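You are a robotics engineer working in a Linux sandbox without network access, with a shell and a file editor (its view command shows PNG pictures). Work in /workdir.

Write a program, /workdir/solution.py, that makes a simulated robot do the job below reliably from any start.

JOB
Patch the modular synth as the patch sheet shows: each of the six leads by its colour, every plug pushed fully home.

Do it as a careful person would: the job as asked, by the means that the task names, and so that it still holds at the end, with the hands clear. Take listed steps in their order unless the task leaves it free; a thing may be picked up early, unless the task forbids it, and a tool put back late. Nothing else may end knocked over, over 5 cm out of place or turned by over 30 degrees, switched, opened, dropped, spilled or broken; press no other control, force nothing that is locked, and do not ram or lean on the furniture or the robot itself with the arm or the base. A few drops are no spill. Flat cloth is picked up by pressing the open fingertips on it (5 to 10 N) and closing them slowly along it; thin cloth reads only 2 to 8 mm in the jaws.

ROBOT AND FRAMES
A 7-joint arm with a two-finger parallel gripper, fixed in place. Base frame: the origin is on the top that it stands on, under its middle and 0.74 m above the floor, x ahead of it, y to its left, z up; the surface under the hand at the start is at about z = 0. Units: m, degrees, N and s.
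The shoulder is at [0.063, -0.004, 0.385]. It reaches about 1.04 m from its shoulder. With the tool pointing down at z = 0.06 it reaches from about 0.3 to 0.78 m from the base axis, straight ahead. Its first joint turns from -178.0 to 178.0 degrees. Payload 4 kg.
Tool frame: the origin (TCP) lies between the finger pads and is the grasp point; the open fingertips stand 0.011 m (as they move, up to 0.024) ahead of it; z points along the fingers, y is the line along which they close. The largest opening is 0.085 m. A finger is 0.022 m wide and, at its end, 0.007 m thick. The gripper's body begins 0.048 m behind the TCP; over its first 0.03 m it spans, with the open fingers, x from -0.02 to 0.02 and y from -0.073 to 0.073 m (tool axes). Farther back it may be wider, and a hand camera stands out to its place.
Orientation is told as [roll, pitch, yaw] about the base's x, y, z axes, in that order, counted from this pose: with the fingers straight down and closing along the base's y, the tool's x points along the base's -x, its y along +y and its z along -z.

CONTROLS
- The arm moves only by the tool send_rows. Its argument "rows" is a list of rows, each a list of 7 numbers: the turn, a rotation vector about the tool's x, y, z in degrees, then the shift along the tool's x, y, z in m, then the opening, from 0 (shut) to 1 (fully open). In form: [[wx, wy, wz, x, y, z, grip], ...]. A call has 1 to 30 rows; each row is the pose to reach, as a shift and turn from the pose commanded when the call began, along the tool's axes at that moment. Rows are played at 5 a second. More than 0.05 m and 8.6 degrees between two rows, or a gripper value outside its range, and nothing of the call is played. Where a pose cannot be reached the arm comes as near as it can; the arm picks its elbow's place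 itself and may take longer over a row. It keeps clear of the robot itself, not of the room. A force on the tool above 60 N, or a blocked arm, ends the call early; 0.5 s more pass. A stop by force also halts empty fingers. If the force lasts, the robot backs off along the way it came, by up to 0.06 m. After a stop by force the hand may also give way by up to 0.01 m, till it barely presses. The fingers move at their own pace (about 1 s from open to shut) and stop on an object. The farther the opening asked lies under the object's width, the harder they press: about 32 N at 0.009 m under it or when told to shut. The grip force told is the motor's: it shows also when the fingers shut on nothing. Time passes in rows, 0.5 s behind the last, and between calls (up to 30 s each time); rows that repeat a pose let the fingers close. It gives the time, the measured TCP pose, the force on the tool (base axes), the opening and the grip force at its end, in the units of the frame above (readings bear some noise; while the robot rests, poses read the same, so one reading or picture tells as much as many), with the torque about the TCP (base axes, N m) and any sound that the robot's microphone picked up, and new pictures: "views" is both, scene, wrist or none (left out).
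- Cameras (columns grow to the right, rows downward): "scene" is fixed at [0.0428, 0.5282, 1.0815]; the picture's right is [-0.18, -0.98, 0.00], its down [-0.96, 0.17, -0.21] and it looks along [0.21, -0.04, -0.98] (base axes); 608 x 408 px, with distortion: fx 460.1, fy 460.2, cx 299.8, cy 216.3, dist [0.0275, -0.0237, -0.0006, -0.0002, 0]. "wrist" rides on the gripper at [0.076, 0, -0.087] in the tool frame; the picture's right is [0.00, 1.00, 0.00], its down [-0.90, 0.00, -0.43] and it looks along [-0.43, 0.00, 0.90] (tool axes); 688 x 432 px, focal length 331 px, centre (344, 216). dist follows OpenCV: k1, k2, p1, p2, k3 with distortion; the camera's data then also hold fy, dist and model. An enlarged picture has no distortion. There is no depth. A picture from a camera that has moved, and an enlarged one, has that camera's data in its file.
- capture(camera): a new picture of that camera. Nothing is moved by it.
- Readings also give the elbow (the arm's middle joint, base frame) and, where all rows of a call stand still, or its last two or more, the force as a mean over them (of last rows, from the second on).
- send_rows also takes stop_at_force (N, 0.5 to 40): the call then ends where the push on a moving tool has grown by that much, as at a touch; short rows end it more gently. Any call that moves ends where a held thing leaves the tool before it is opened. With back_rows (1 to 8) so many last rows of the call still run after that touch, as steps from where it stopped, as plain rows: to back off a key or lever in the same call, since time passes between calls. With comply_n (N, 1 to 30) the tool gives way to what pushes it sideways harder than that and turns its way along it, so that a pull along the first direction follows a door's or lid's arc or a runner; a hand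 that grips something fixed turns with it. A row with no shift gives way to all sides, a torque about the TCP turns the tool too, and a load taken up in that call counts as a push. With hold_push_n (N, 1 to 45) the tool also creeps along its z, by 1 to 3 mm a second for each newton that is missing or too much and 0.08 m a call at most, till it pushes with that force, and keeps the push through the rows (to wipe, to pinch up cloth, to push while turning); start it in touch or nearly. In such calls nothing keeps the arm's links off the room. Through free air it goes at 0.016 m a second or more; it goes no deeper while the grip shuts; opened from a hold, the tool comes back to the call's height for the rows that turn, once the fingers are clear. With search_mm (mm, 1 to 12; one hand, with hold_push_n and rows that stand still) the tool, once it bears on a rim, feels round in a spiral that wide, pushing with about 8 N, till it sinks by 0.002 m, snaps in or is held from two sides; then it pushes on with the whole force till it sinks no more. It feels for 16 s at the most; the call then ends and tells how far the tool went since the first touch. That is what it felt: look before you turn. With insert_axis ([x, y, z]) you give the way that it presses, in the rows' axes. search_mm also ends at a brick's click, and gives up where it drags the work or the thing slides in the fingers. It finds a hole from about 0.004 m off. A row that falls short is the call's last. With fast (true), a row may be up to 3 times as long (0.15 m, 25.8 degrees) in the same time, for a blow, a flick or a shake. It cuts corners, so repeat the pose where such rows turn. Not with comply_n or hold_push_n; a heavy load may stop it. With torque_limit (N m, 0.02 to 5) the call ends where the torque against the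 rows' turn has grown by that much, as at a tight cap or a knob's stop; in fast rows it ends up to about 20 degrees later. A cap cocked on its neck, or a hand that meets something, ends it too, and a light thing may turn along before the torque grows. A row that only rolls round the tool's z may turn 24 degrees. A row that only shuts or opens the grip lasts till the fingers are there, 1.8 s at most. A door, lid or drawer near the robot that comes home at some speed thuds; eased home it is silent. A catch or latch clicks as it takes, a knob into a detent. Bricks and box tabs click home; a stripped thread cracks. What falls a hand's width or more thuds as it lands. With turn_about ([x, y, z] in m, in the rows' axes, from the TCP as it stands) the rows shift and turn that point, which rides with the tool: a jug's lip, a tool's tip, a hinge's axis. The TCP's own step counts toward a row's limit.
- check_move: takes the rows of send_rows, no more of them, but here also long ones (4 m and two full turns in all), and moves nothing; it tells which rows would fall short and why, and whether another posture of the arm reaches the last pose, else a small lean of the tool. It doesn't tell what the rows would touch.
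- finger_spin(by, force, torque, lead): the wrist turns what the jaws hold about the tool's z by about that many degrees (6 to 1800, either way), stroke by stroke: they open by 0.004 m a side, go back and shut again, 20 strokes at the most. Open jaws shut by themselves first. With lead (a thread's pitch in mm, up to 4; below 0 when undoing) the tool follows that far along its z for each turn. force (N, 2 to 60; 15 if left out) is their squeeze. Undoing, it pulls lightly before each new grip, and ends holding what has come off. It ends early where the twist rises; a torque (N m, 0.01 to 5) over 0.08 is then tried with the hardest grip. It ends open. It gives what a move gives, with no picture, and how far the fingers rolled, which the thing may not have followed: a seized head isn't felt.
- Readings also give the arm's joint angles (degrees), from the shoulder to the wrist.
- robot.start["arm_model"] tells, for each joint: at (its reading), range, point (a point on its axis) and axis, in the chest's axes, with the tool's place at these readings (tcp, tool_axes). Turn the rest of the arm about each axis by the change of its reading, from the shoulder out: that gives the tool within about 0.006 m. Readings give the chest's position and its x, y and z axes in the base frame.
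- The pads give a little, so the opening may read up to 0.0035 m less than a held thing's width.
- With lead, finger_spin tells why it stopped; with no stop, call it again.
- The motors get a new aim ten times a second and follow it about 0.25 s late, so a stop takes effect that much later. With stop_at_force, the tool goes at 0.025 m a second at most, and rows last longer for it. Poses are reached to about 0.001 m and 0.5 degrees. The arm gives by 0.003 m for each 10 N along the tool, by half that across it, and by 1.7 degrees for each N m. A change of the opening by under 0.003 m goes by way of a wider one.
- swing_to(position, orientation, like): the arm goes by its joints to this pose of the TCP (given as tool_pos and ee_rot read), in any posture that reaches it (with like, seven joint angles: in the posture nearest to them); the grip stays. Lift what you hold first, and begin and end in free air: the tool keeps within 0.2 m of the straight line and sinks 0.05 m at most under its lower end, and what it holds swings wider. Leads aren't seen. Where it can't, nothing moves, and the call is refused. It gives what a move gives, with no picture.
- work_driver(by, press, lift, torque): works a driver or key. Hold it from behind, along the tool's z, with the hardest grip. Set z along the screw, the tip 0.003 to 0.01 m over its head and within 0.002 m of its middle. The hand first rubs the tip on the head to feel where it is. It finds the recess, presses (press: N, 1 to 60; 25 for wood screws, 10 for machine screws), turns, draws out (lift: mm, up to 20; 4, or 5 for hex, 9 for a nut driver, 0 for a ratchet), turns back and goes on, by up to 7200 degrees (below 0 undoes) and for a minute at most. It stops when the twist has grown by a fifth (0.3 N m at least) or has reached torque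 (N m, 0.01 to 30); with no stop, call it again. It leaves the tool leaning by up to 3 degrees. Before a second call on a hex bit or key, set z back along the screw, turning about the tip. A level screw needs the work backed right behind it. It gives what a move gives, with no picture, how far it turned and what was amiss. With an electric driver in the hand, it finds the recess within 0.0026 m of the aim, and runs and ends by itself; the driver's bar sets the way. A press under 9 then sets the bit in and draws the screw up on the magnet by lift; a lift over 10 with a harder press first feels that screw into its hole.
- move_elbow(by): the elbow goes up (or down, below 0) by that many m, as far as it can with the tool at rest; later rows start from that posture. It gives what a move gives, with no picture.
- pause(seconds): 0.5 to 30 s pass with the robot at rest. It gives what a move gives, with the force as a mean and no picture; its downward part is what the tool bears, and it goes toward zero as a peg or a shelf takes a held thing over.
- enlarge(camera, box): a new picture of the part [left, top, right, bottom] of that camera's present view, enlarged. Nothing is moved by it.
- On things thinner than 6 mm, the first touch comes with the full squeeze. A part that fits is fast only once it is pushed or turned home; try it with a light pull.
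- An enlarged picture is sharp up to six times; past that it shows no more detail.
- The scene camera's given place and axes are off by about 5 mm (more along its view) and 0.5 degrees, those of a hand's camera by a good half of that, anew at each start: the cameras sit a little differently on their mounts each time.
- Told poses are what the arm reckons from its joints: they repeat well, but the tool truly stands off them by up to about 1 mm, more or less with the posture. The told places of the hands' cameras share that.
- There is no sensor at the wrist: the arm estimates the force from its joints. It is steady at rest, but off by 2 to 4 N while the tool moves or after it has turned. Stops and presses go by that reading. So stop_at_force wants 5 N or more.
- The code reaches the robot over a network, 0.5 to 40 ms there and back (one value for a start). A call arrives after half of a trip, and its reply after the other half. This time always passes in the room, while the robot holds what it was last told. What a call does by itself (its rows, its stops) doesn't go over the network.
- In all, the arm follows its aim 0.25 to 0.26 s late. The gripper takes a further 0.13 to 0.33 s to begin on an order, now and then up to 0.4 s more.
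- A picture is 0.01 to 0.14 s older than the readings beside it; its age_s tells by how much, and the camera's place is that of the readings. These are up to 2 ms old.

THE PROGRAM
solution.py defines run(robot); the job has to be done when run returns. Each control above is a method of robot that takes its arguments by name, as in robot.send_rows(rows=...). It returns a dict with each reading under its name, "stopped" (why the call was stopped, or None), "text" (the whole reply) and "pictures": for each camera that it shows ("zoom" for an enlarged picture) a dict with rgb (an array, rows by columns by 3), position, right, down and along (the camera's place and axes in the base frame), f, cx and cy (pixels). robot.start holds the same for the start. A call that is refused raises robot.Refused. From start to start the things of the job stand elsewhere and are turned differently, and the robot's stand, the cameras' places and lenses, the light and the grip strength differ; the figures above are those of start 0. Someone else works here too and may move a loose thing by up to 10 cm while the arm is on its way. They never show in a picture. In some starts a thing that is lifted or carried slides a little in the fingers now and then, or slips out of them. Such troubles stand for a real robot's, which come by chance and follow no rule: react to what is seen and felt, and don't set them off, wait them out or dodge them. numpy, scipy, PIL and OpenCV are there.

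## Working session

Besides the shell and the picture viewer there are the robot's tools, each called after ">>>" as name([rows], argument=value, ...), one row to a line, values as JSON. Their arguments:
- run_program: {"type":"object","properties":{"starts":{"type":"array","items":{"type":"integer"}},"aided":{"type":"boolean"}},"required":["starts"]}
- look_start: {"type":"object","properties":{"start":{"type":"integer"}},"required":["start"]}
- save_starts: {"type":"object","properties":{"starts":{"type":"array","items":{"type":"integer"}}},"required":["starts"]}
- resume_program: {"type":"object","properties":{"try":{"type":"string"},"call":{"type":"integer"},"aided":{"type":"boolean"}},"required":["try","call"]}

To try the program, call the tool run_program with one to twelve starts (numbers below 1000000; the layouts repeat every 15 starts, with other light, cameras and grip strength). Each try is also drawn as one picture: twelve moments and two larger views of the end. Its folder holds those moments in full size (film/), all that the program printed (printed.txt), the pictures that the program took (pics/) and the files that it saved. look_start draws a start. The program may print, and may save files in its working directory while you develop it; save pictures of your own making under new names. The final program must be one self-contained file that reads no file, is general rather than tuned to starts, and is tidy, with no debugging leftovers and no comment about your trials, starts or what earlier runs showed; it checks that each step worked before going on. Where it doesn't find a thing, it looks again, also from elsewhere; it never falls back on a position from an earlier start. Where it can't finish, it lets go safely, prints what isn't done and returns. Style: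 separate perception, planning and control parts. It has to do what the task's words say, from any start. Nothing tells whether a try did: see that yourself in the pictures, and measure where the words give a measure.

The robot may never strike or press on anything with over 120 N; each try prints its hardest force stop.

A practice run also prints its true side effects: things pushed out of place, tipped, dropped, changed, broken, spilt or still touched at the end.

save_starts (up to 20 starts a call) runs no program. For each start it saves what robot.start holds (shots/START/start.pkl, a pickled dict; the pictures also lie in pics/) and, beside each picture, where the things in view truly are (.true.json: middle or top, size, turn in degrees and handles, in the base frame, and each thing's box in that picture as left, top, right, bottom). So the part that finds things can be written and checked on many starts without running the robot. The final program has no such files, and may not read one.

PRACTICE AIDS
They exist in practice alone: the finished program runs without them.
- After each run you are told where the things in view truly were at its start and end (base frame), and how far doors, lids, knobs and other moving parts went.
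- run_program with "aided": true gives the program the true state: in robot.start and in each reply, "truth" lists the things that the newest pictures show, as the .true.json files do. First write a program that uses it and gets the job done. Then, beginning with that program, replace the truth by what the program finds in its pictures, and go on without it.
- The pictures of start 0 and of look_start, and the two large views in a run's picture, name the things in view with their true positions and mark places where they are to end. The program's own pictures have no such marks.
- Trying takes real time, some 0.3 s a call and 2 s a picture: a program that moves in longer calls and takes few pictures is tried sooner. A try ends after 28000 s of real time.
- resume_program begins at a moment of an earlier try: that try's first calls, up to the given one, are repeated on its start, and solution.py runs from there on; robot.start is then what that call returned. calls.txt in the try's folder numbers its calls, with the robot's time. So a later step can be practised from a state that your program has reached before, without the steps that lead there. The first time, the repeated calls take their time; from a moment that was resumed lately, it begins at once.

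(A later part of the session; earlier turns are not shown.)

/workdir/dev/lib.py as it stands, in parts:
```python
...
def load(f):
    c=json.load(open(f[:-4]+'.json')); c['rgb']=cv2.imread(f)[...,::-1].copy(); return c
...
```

```bash
cd /workdir && cat dev/lib.py dev/log.py dev/e4.py dev/e2.py dev/mont.py dev/t_p.py
```

```text
import glob,json,pickle,time,sys,os
for f in sorted(glob.glob('/workdir/src/[a-y]_*.py')): exec(compile(open(f).read(),f,'exec'))
np.set_printoptions(precision=4,suppress=True,linewidth=170)
from mont import mont
def load(f):
    c=json.load(open(f[:-4]+'.json')); c['rgb']=cv2.imread(f)[...,::-1].copy(); return c
def bgr(v): return np.ascontiguousarray((v.rgb[...,::-1]*255).astype(np.uint8))
def poly(im,v,P,col=(0,255,0),closed=False): cv2.polylines(im,[(v.project(np.array(P,float))*16).clip(-1e6,1e6).astype(np.int32)],closed,col,1,cv2.LINE_AA,4)
CAMERA=Pose(np.array([0.0757,0,-0.0873]),Rotation.from_matrix(np.array([[0,1,0],[-.9032,0,-.4293],[-.4293,0,.9032]]).T).as_matrix())
def wview(f,mount=np.zeros(6),w=0.02):
    v=View(load(f),np.array(mount)); R=v.told.R@CAMERA.R.T; v.tool=Pose(v.told.p-R@CAMERA.p,R)
    if w is not None: v.mask_fingers(v.tool,w)
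    return v
def drawplug(im,v,p,col=(255,0,255)):
    side=unit(np.cross(p.axis,p.face-v.camera.p))
    pts=[(14,0),(0,0),(0,5.5),(-23,5.5),(-25,3.5),(-32,2.7),(-32,-2.7),(-25,-3.5),(-23,-5.5),(0,-5.5),(0,0)]
    poly(im,v,[p.point(a*MM)+side*r*MM for a,r in pts],col)
class Logged:
    def __init__(s,r):
        s._r=r; s.start=r.start; s.Refused=r.Refused; s.n=0; s.truth=r.start.get('truth')
    def __getattr__(s,name):
        f=getattr(s._r,name)
        def g(**kw):
            try: r=f(**kw)
            except s.Refused as e:
                print('   REFUSED',name,e); raise
            s.n+=1
            if r.get('truth') and r.get('pictures'): s.truth=r['truth']
            if 'tool_pos' in r:
                extra=[l for l in r['text'].split('\n') if not l.startswith(('clock','tool_pos','ee_rot','contact_f','mean f','moment','gripper_w','grip_f','joint','elbow','chest'))]
                print(f"   #{s.n} {name}{len(kw['rows']) if 'rows' in kw else ''} t={r['clock']} p={r['tool_pos']} F={r['contact_force']} w={r['gripper_width']} q={[round(x) for x in r['joint angles']]}",*extra,flush=True)
            else: print(f"   #{s.n} {name}",flush=True)
            return r
        return g
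np.set_printoptions(precision=4,suppress=True,linewidth=170)
def run(robot):
    robot=Logged(robot)
    arm=Arm(robot); kin=Kinematics(robot.start); room=Room(kin)
    S,q=spot_synth(View(robot.start['pictures']['scene'])); print(S.p,q)
    arm.move([arm.aim.shifted((0.38-arm.aim.p[2])*UP)],opening=0.02)
    def view(target,wanted):
        q=plan_view(room,arm.posture,arm.camera,target,wanted,arm.opening)
        print('goal',np.degrees(q).round())
        for x in plan_swing(room,arm.posture,q,arm.opening): arm.swing(kin.pose_at(x),x)
        return arm.look()
    U,V=S.R[:,0],S.R[:,1]
    v=view(S.to_base([0.03,0.25,0.05]),-0.2*V+0.38*UP-0.1*U)
    print(spot_synth(v))
    v=view(S.to_base([0.03,0.25,0.05]),-0.2*V+0.38*UP+0.1*U)
    print(spot_synth(v))
    room.floor=0; room.add_synth(S); room.boxes['s']=(S,(-.3,.3,-1),(.4,.6,.28))
    c=S.to_base([0.126,0.02,0])
    vs=[view(c,0.25*unit(w)) for w in (UP-0.0*V,UP+0.7*V,UP-0.7*U)]
    r=fit_synth(vs,S); print(r)
    m=S.to_base([-0.2,0.12,-0.04])
    for w in (UP+0.3*U,UP-0.3*U-0.2*V): view(m,0.25*unit(w))
UP=np.array([0,0,1.])
def plugR(a,y,th):
    th=np.radians(th); n=np.cross(y,a)
    z=a*np.cos(th)-n*np.sin(th); return np.column_stack([np.cross(y,z),y,z])
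def tr(r,col):
    for t in r.get('truth',[]):
        if col in t['name']: print('   ',{k:v for k,v in t.items() if k not in('size','box')})
def run(robot):
    a=Arm(robot)
    th=25
    ax=np.array([np.cos(np.radians(-7)),np.sin(np.radians(-7)),0])
    F=np.array([0.425,0.384,0.014])+0.009*ax
    y=np.cross(ax,UP)
    R=plugR(ax,y,th); print(R)
    C=F-0.013*ax-0.0045*UP
    p=C-R@np.array([-0.011,0,0.024])
    Ft=R.T@(F-p); print(Ft)
    a.go((0.33,0.40,0.3),g=0.3)
    a.go(R=rpy2R([0,0,-90]))
    a.go(R=rpy2R([0,0,-187]))
    a.go(p+0.1*UP,R)
    a.go(p+0.03*UP,R,hold=2,views='both')
    a.go(p,R,step=0.005,hold=3,views='wrist')
    a.go(g=0,hold=5,views='wrist'); tr(a.last,'yellow')
    a.go(p+0.05*UP,step=0.02,views='both'); tr(a.last,'yellow')
    robot.enlarge(camera='wrist',box=[264,180,424,280])
    J=np.array([0.3110,0.246,0.057])
    lean=unit([0.5,1,0])
    R2=plugR(-UP,np.cross(lean,UP),th)
    a.go(np.array([0.36,0.36,0.13])-R2@Ft,R2,views='both'); tr(a.last,'yellow')
    a.go(J+0.06*UP-R2@Ft,R2,views='both'); tr(a.last,'yellow')
    a.go(J+0.019*UP-R2@Ft,R2,step=0.01,hold=3,views='both'); tr(a.last,'yellow')
    robot.enlarge(camera='wrist',box=[264,180,424,280])
    at=R2.T@-UP
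    a.last=robot.send_rows(rows=[[0,0,0,0,0,0,0]]*10,hold_push_n=15,search_mm=5,insert_axis=list(at),views='both'); print(a.last['text']); tr(a.last,'yellow')
    robot.enlarge(camera='wrist',box=[264,180,424,280])
    a.last=robot.send_rows(rows=[[0,0,0,0,0,0,0]]*3); a.show()
    a.sync()
    a.go(g=0.25,hold=3,views='wrist'); tr(a.last,'yellow')
    a.go(a.p-0.06*R2[:,2]+0.03*lean,step=0.01,views='both'); tr(a.last,'yellow')
    a.go(a.p+0.1*UP+0.1*lean,views='both'); tr(a.last,'yellow')
import sys,cv2,numpy as np,glob,os
def mont(files,out,cols=3,scale=1.0,label=True):
    ims=[]
    for f in files:
        im=cv2.imread(f) if isinstance(f,str) else f
        h,w=int(432*scale),int(688*scale)
        k=min(h/im.shape[0],w/im.shape[1])
        im=cv2.resize(im,None,fx=k,fy=k,interpolation=cv2.INTER_AREA)[:h,:w]
        c=np.zeros((h,w,3),np.uint8); c[:im.shape[0],:im.shape[1]]=im
        if label and isinstance(f,str): cv2.putText(c,os.path.basename(f)[:-4],(4,14),0,0.5,(255,0,255),1)
        ims.append(c)
    while len(ims)%cols: ims.append(np.zeros_like(ims[0]))
    cv2.imwrite(out,np.vstack([np.hstack(ims[j:j+cols]) for j in range(0,len(ims),cols)]))
if __name__=='__main__':
    mont(sys.argv[3:],'/workdir/tmp/m.png',int(sys.argv[1]),float(sys.argv[2]))
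from lib import *
ims=[]
for s in (19,66,7,9):
    F=sorted(glob.glob(f'../runs/006_start{s}/pics/*wrist.png'))[1:]
    S,_=spot_synth(View(load(f'../runs/006_start{s}/pics/000_scene.png')))
    t=time.time(); vs=[wview(f) for f in F]
    S,mount,miss=fit_synth(vs[2:5],S); print(s,S.p,mount,miss,time.time()-t,[sum(find_jack(v,S,j,3*MM) is not None for j in JACKS) for v in vs[2:5]])
    t=time.time(); sh=read_sheet(vs[0],vs[1]); print(sh and (sh.frame.p,sh.frame.R[:,1],sh.pitch,sh.patch),time.time()-t)
    if sh: ims.append((vs[1].sample(vs[1].rgb,plane_grid(sh.frame,(-.15,.537),(-.15,.281),MM))[::-1,:,::-1]*255).astype(np.uint8))
    else: ims.append(bgr(vs[1]))
    vs=[wview(f,mount) for f in F[5:]]; im=[bgr(v) for v in vs]
    for c in HUES:
        t=time.time(); P=PlugFinder(vs,c).search(S.to_base([-.2,.12,0]),.2)
        print('  ',c,P[0].point(-.009),P[0].axis,[round(p.score,2) for p in P],round(time.time()-t,2))
        for v,i in zip(vs,im): drawplug(i,v,P[0])
    for v,i in zip(vs,im): i[cv2.Canny((v.visible*255).astype(np.uint8),50,100)>0]=(0,255,0)
    ims+=im[:1]
mont(ims,'../tmp/m.png',2,0.8)
```

View /workdir/start0/pics/000_scene.png

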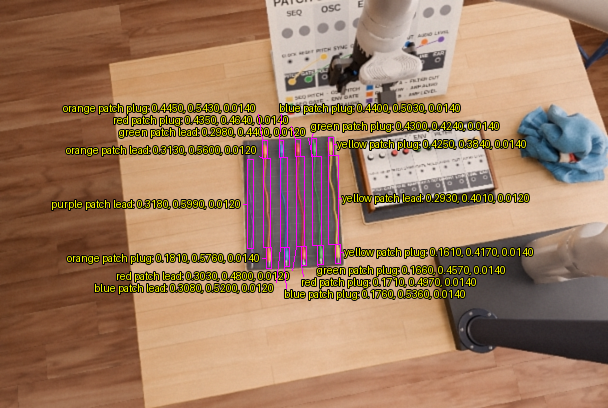

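View /workdir/runs/003_start0/film.png

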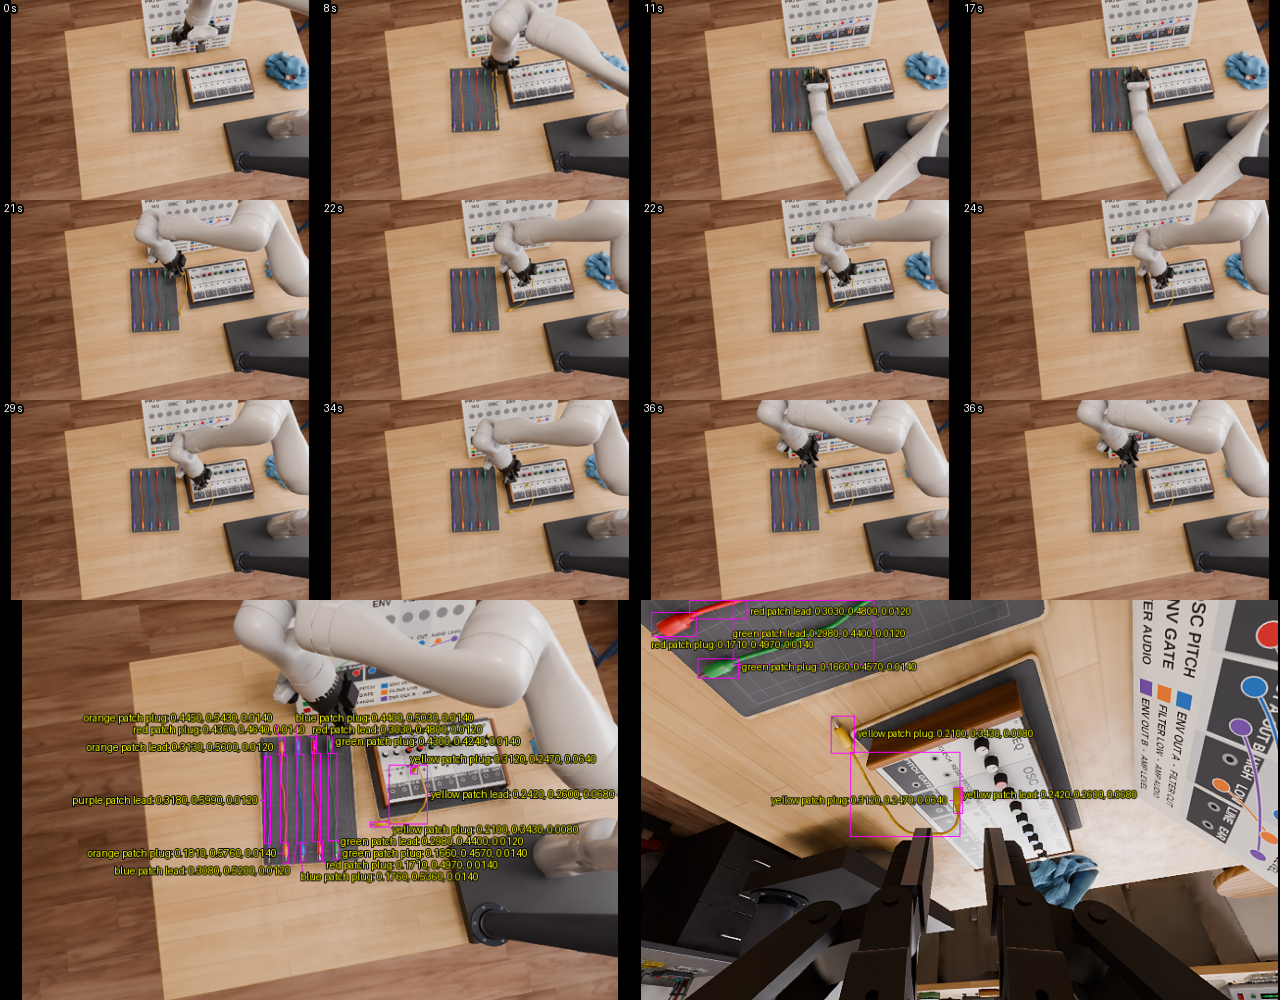

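```bash
cd /workdir && python dev/mont.py 3 0.9 runs/006_start66/pics/*wrist.png runs/006_start66/pics/000_scene.png; cat runs/003_start0/calls.txt | head -50; ls runs/003_start0 runs/003_start0/pics
```

```text
1 1.6 s send_rows
2 4.6 s send_rows
3 7.7 s send_rows
4 10.0 s send_rows
5 11.3 s send_rows
6 13.7 s send_rows
7 16.0 s send_rows
8 17.1 s send_rows
9 17.2 s enlarge
10 20.8 s send_rows
11 22.1 s send_rows
12 24.3 s send_rows
13 24.3 s enlarge
14 29.3 s send_rows
15 29.3 s enlarge
16 30.4 s send_rows
17 32.2 s send_rows
18 34.3 s send_rows
19 35.6 s send_rows
runs/003_start0:
calls.txt
film
film.png
pics
printed.txt
solution.py

runs/003_start0/pics:
000_scene.json
000_scene.png
000_wrist.json
000_wrist.png
006_scene.json
006_scene.png
006_wrist.json
006_wrist.png
007_wrist.json
007_wrist.png
008_wrist.json
008_wrist.png
009_scene.json
009_scene.png
009_wrist.json
009_wrist.png
010_zoom.json
010_zoom.png
011_scene.json
011_scene.png
011_wrist.json
011_wrist.png
012_scene.json
012_scene.png
012_wrist.json
012_wrist.png
013_scene.json
013_scene.png
013_wrist.json
013_wrist.png
014_zoom.json
014_zoom.png
015_scene.json
015_scene.png
015_wrist.json
015_wrist.png
016_zoom.json
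016_zoom.png
018_wrist.json
018_wrist.png
019_scene.json
019_scene.png
019_wrist.json
019_wrist.png
020_scene.json
020_scene.png
020_wrist.json
020_wrist.png
```

View /workdir/tmp/m.png

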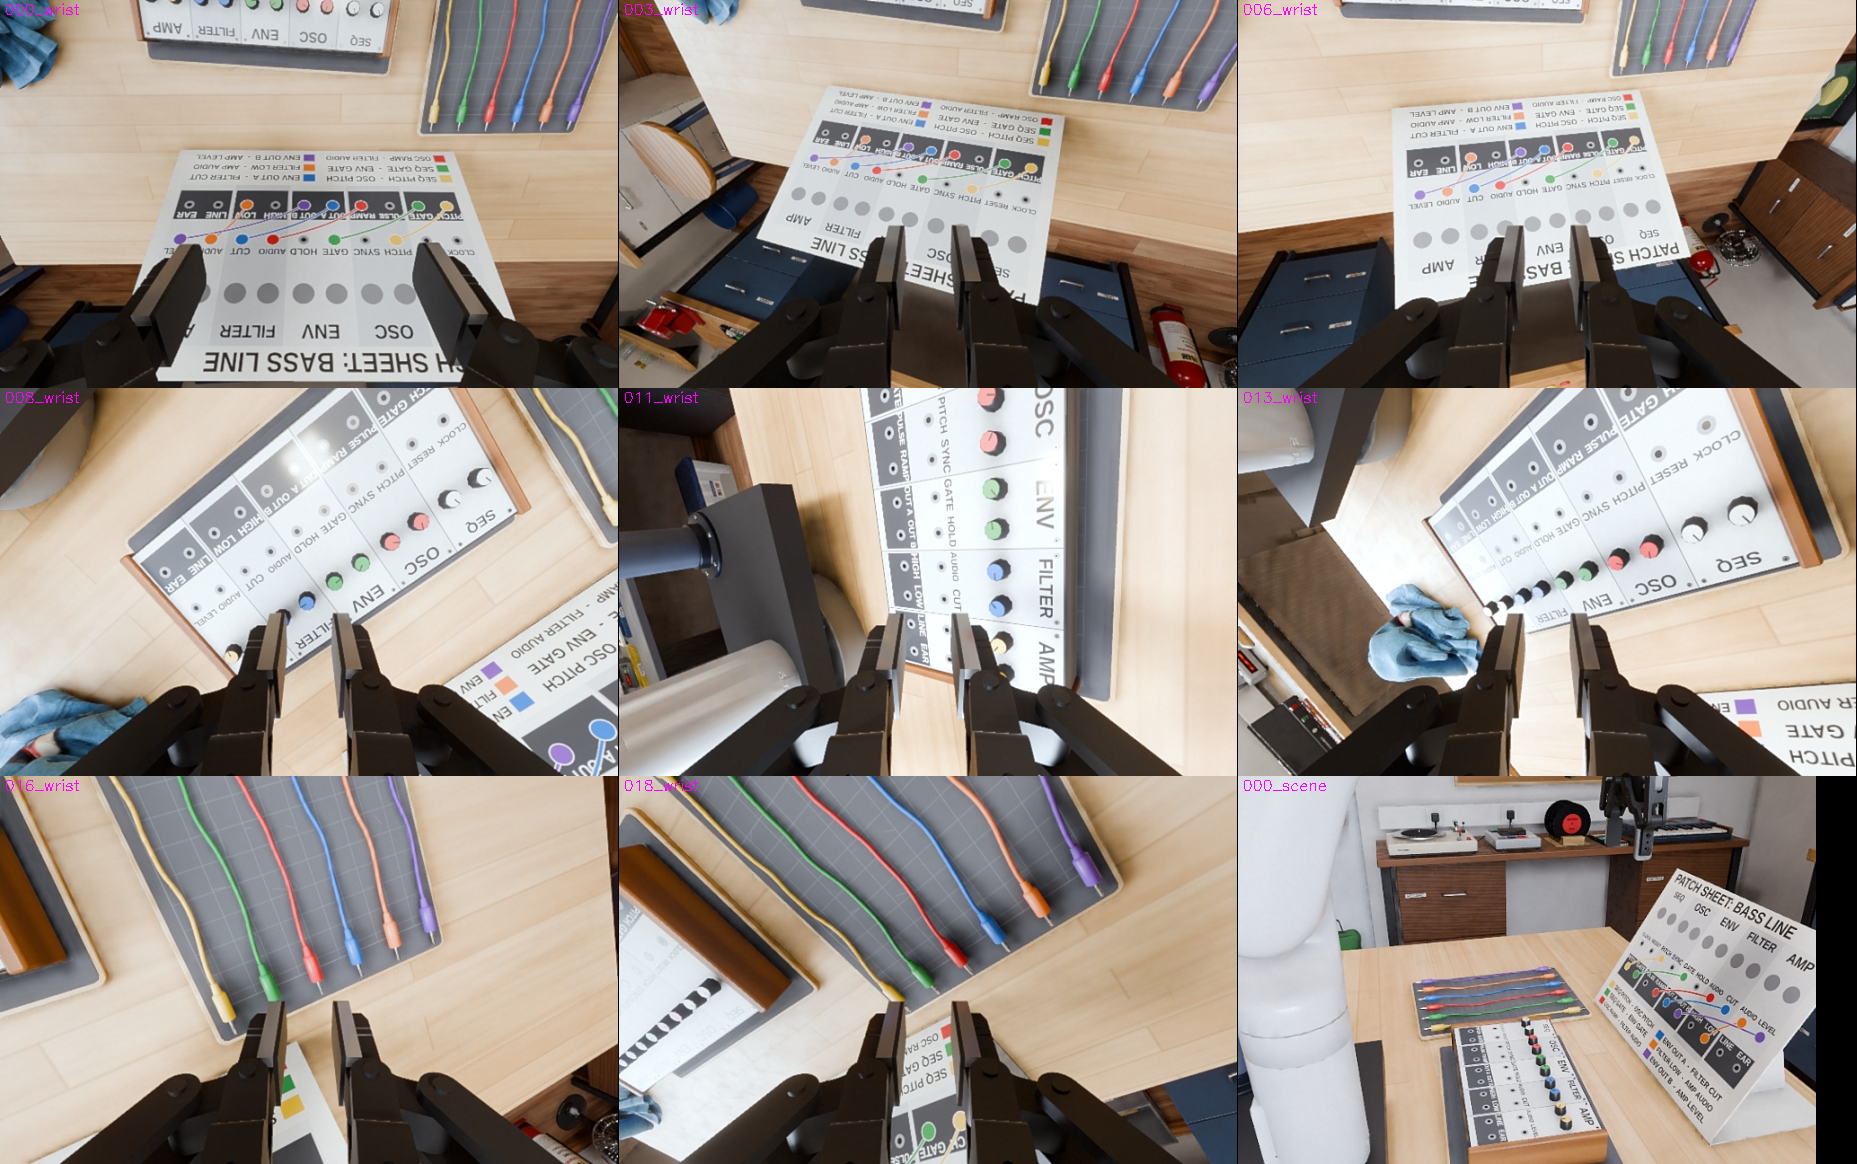

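```bash
cd /workdir && grep -n -A22 "since the first touch" runs/003_start0/printed.txt | head -5; sed -n 1,200p runs/003_start0/printed.txt | cut -c1-330 | tail -48; python - <<'E'
import json,glob
t=json.load(open(glob.glob('shots/0/pics/*scene.true.json')[0]))
print(t if isinstance(t,dict) else t[:3])
E
```

```text
40:the tool went since the first touch: [0.0006, 0.0012, -0.006]
41-chest position: [0.0001, -0.0, 0.3846]
42-chest axes: [[1.0, 0.0, 0.0], [0.0, 1.0, 0.0], [0.0, 0.0, 1.0]]
43-heard: snap
44-stopped in row 10: it sank and bears again, or is held from two sides; the commanded pose is now the measured one
    {'name': 'yellow patch plug', 'centre': [0.425, 0.384, 0.014], 'yaw': -97.0, 'tilt': 90, 'foot_top_z': [0.008, 0.021]}
t 17.1 pos [0.4044, 0.3867, 0.0799] err [0.3 0.1 0.3] [-0.1 -0.1 -0.1] F [-3.2, -1.9, 6.3] w 0.0106 31.6 q [121.2, 94.0, 62.6, 105.4, -15.4, 17.5, -94.8] None 
    {'name': 'yellow patch lead', 'centre': [0.298, 0.4, 0.036], 'corners': [[0.189, 0.414, 0.015], [0.189, 0.414, 0.015], [0.405, 0.387, 0.065], [0.405, 0.387, 0.065]], 'top_z': 0.065}
    {'name': 'yellow patch plug', 'centre': [0.425, 0.384, 0.065], 'yaw': -97.0, 'tilt': 90, 'foot_top_z': [0.058, 0.071]}
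t 20.8 pos [0.3668, 0.3737, 0.1609] err [-0.2 -0.3  0.8] [ 0.  -0.   0.2] F [-2.1, -6.1, 4.4] w 0.0106 31.9 q [50.7, 56.8, -5.2, 67.3, 8.2, 81.0, 5.9] None 
    {'name': 'yellow patch lead', 'centre': [0.288, 0.365, 0.126], 'corners': [[0.224, 0.385, 0.042], [0.224, 0.385, 0.042], [0.361, 0.36, 0.165], [0.361, 0.36, 0.165]], 'top_z': 0.183}
    {'name': 'yellow patch plug', 'centre': [0.211, 0.391, 0.026], 'yaw': -129.0, 'tilt': 43, 'foot_top_z': [0.005, 0.048]}
    {'name': 'yellow patch plug', 'centre': [0.36, 0.36, 0.14], 'yaw': -15.0, 'tilt': 1, 'foot_top_z': [0.117, 0.163]}
t 22.1 pos [0.3183, 0.2597, 0.1473] err [ 0.3 -0.3  0.2] [ 0.1 -0.   0.1] F [-1.9, -3.9, 4.6] w 0.0106 32.0 q [46.5, 46.0, -5.2, 96.9, 10.2, 62.0, 5.8] None 
    {'name': 'yellow patch lead', 'centre': [0.253, 0.272, 0.108], 'corners': [[0.22, 0.329, 0.027], [0.22, 0.329, 0.027], [0.31, 0.246, 0.16], [0.312, 0.246, 0.151]], 'top_z': 0.169}
    {'name': 'yellow patch plug', 'centre': [0.217, 0.345, 0.014], 'yaw': -161.0, 'tilt': 53, 'foot_top_z': [-0.005, 0.034]}
    {'name': 'yellow patch plug', 'centre': [0.312, 0.246, 0.126], 'yaw': -15.0, 'tilt': 1, 'foot_top_z': [0.103, 0.149]}
t 24.3 pos [0.3178, 0.26, 0.106] err [-0.2  0.  -0.1] [-0.   0.   0.1] F [-1.6, -5.0, 4.4] w 0.0106 31.9 q [46.9, 50.7, -4.8, 97.2, 10.8, 57.2, 5.0] None 
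    {'name': 'yellow patch lead', 'centre': [0.245, 0.261, 0.078], 'corners': [[0.211, 0.322, 0.014], [0.211, 0.275, 0.036], [0.306, 0.245, 0.126], [0.311, 0.246, 0.11]], 'top_z': 0.129}
    {'name': 'yellow patch plug', 'centre': [0.212, 0.342, 0.008], 'yaw': -170.0, 'tilt': 74, 'foot_top_z': [-0.006, 0.022]}
    {'name': 'yellow patch plug', 'centre': [0.311, 0.246, 0.085], 'yaw': -15.0, 'tilt': 1, 'foot_top_z': [0.062, 0.108]}
clock: 29.3
tool_pos: [0.319, 0.2612, 0.0845]
ee_rot: [0.0, -27.1, -115.8]
contact_force: [0.7, -5.1, 4.0]
mean force: [-0.06, -5.42, 9.72]
moment: [0.48, -0.39, 0.04]
gripper_width: 0.0106
grip_force: 32.2
joint angles: [47.6, 54.6, -4.4, 94.6, 11.3, 58.0, 4.9]
elbow: [0.295, 0.249, 0.629]
joints allow a turn about the tool's z of: [250.0, -210.0]
the tool went since the first touch: [0.0006, 0.0012, -0.006]
chest position: [0.0001, -0.0, 0.3846]
chest axes: [[1.0, 0.0, 0.0], [0.0, 1.0, 0.0], [0.0, 0.0, 1.0]]
heard: snap
stopped in row 10: it sank and bears again, or is held from two sides; the commanded pose is now the measured one
    {'name': 'yellow patch lead', 'centre': [0.242, 0.26, 0.068], 'corners': [[0.207, 0.323, 0.014], [0.204, 0.272, 0.036], [0.301, 0.245, 0.109], [0.313, 0.248, 0.089]], 'top_z': 0.109}
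    {'name': 'yellow patch plug', 'centre': [0.21, 0.343, 0.008], 'yaw': -175.0, 'tilt': 73, 'foot_top_z': [-0.006, 0.022]}
    {'name': 'yellow patch plug', 'centre': [0.312, 0.247, 0.064], 'yaw': -15.0, 'tilt': 1, 'foot_top_z': [0.041, 0.087]}
t 30.4 pos [0.319, 0.2612, 0.0845] err [  1.    1.2 -21.6] [-1.9  0.9  0.8] F [0.1, -5.0, 3.8] w 0.0106 31.4 q [47.5, 54.6, -4.4, 94.6, 11.3, 58.0, 4.9] None 
t 32.2 pos [0.319, 0.2612, 0.0844] err [ 0.   0.  -0.1] [0. 0. 0.] F [-0.3, -5.0, 3.4] w 0.0217 0.1 q [47.5, 54.6, -4.4, 94.6, 11.3, 58.0, 4.9] None 
    {'name': 'yellow patch lead', 'centre': [0.242, 0.26, 0.068], 'corners': [[0.207, 0.323, 0.014], [0.204, 0.272, 0.036], [0.3, 0.245, 0.109], [0.313, 0.247, 0.089]], 'top_z': 0.109}
    {'name': 'yellow patch plug', 'centre': [0.21, 0.343, 0.008], 'yaw': -175.0, 'tilt': 73, 'foot_top_z': [-0.006, 0.022]}
    {'name': 'yellow patch plug', 'centre': [0.312, 0.247, 0.064], 'yaw': -15.0, 'tilt': 1, 'foot_top_z': [0.041, 0.087]}
t 34.3 pos [0.3438, 0.3107, 0.1387] err [ 0.  -0.  -0.2] [-0.   0.   0.1] F [-2.1, -4.5, 5.5] w 0.0217 0.0 q [48.6, 53.3, -5.3, 82.1, 9.9, 71.7, 6.1] None 
    {'name': 'yellow patch lead', 'centre': [0.242, 0.26, 0.068], 'corners': [[0.207, 0.323, 0.014], [0.204, 0.272, 0.036], [0.3, 0.245, 0.109], [0.313, 0.247, 0.089]], 'top_z': 0.109}
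    {'name': 'yellow patch plug', 'centre': [0.21, 0.343, 0.008], 'yaw': -175.0, 'tilt': 73, 'foot_top_z': [-0.006, 0.022]}
    {'name': 'yellow patch plug', 'centre': [0.312, 0.247, 0.064], 'yaw': -15.0, 'tilt': 1, 'foot_top_z': [0.041, 0.087]}
t 35.6 pos [0.3879, 0.4003, 0.2383] err [-0.6  0.1 -0.6] [ 0.   0.1 -0. ] F [-0.9, -5.9, 5.5] w 0.0217 0.0 q [51.4, 58.0, -5.5, 49.8, 8.7, 99.2, 8.2] None 
    {'name': 'yellow patch lead', 'centre': [0.242, 0.26, 0.068], 'corners': [[0.207, 0.323, 0.014], [0.204, 0.272, 0.036], [0.3, 0.245, 0.109], [0.313, 0.247, 0.089]], 'top_z': 0.109}
    {'name': 'yellow patch plug', 'centre': [0.21, 0.343, 0.008], 'yaw': -175.0, 'tilt': 73, 'foot_top_z': [-0.006, 0.022]}
    {'name': 'yellow patch plug', 'centre': [0.312, 0.247, 0.064], 'yaw': -15.0, 'tilt': 1, 'foot_top_z': [0.041, 0.087]}
{'time_s': 0.0, 'things': [{'name': 'yellow patch lead', 'centre': [0.293, 0.401, 0.012], 'corners': [[0.182, 0.415, 0.015], [0.182, 0.415, 0.015], [0.404, 0.387, 0.015], [0.404, 0.387, 0.015]], 'top_z': 0.015, 'box': [328, 155, 338, 244]}, {'name': 'yellow patch plug', 'centre': [0.161, 0.417, 0.014], 'size': [0.011, 0.011, 0.046], 'yaw': -97.0, 'tilt': 90, 'foot_top_z': [0.008, 0.021], 'box': [335, 244, 340, 263]}, {'name': 'yellow patch plug', 'centre': [0.425, 0.384, 0.014], 'size': [0.011, 0.011, 0.046], 'yaw': -97.0, 'tilt': 90, 'foot_top_z': [0.008, 0.021], 'box': [328, 137, 333, 155]}, {'name': 'green patch lead', 'centre': [0.298, 0.44, 0.012], 'corners': [[0.187, 0.454, 0.015], [0.187, 0.454, 0.015], [0.409, 0.427, 0.015], [0.409, 0.427, 0.015]], 'top_z': 0.015, 'box': [312, 156, 321, 245]}, {'name': 'green patch plug', 'centre': [0.166, 0.457, 0.014], 'size': [0.011, 0.011, 0.046], 'yaw': -97.0, 'tilt': 90, 'foot_top_z': [0.008, 0.021], 'box':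 [317, 245, 323, 264]}, {'name': 'green patch plug', 'centre': [0.43, 0.424, 0.014], 'size': [0.011, 0.011, 0.046], 'yaw': -97.0, 'tilt': 90, 'foot_top_z': [0.008, 0.021], 'box': [311, 138, 316, 156]}, {'name': 'red patch lead', 'centre': [0.303, 0.48, 0.012], 'corners': [[0.192, 0.494, 0.015], [0.192, 0.494, 0.015], [0.414, 0.466, 0.015], [0.414, 0.466, 0.015]], 'top_z': 0.015, 'box': [296, 156, 304, 246]}, {'name': 'red patch plug', 'centre': [0.171, 0.497, 0.014], 'size': [0.011, 0.011, 0.046], 'yaw': -97.0, 'tilt': 90, 'foot_top_z': [0.008, 0.021], 'box': [301, 246, 306, 265]}, {'name': 'red patch plug', 'centre': [0.435, 0.464, 0.014], 'size': [0.011, 0.011, 0.046], 'yaw': -97.0, 'tilt': 90, 'foot_top_z': [0.008, 0.021], 'box': [295, 139, 300, 156]}, {'name': 'blue patch lead', 'centre': [0.308, 0.52, 0.012], 'corners': [[0.197, 0.534, 0.015], [0.197, 0.534, 0.015], [0.419, 0.506, 0.015], [0.419, 0.506, 0.015]], 'top_z': 0.015, 'box': [280, 157, 287, 247]}, {'name': 'blue patch plug', 'centre': [0.176, 0.536, 0.014], 'size': [0.011, 0.011, 0.046], 'yaw': -97.0, 'tilt': 90, 'foot_top_z': [0.008, 0.021], 'box': [284, 247, 289, 266]}, {'name': 'blue patch plug', 'centre': [0.44, 0.503, 0.014], 'size': [0.011, 0.011, 0.046], 'yaw': -97.0, 'tilt': 90, 'foot_top_z': [0.008, 0.021], 'box': [279, 140, 283, 157]}, {'name': 'orange patch lead', 'centre': [0.313, 0.56, 0.012], 'corners': [[0.202, 0.573, 0.015], [0.202, 0.573, 0.015], [0.424, 0.546, 0.015], [0.424, 0.546, 0.015]], 'top_z': 0.015, 'box': [263, 158, 270, 247]}, {'name': 'orange patch plug', 'centre': [0.181, 0.576, 0.014], 'size': [0.011, 0.011, 0.046], 'yaw': -97.0, 'tilt': 90, 'foot_top_z': [0.008, 0.021], 'box': [266, 247, 271, 268]}, {'name': 'orange patch plug', 'centre': [0.445, 0.543, 0.014], 'size': [0.011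, 0.011, 0.046], 'yaw': -97.0, 'tilt': 90, 'foot_top_z': [0.008, 0.021], 'box': [262, 140, 267, 158]}, {'name': 'purple patch lead', 'centre': [0.318, 0.599, 0.012], 'corners': [[0.207, 0.613, 0.015], [0.207, 0.613, 0.015], [0.429, 0.585, 0.015], [0.429, 0.585, 0.015]], 'top_z': 0.015, 'box': [247, 159, 253, 248]}]}
```

```bash
cd /workdir && python dev/mont.py 3 0.8 runs/003_start0/pics/{006_wrist,008_wrist,010_zoom,013_wrist,014_zoom,016_zoom}.png
```

```text
(no output)
```

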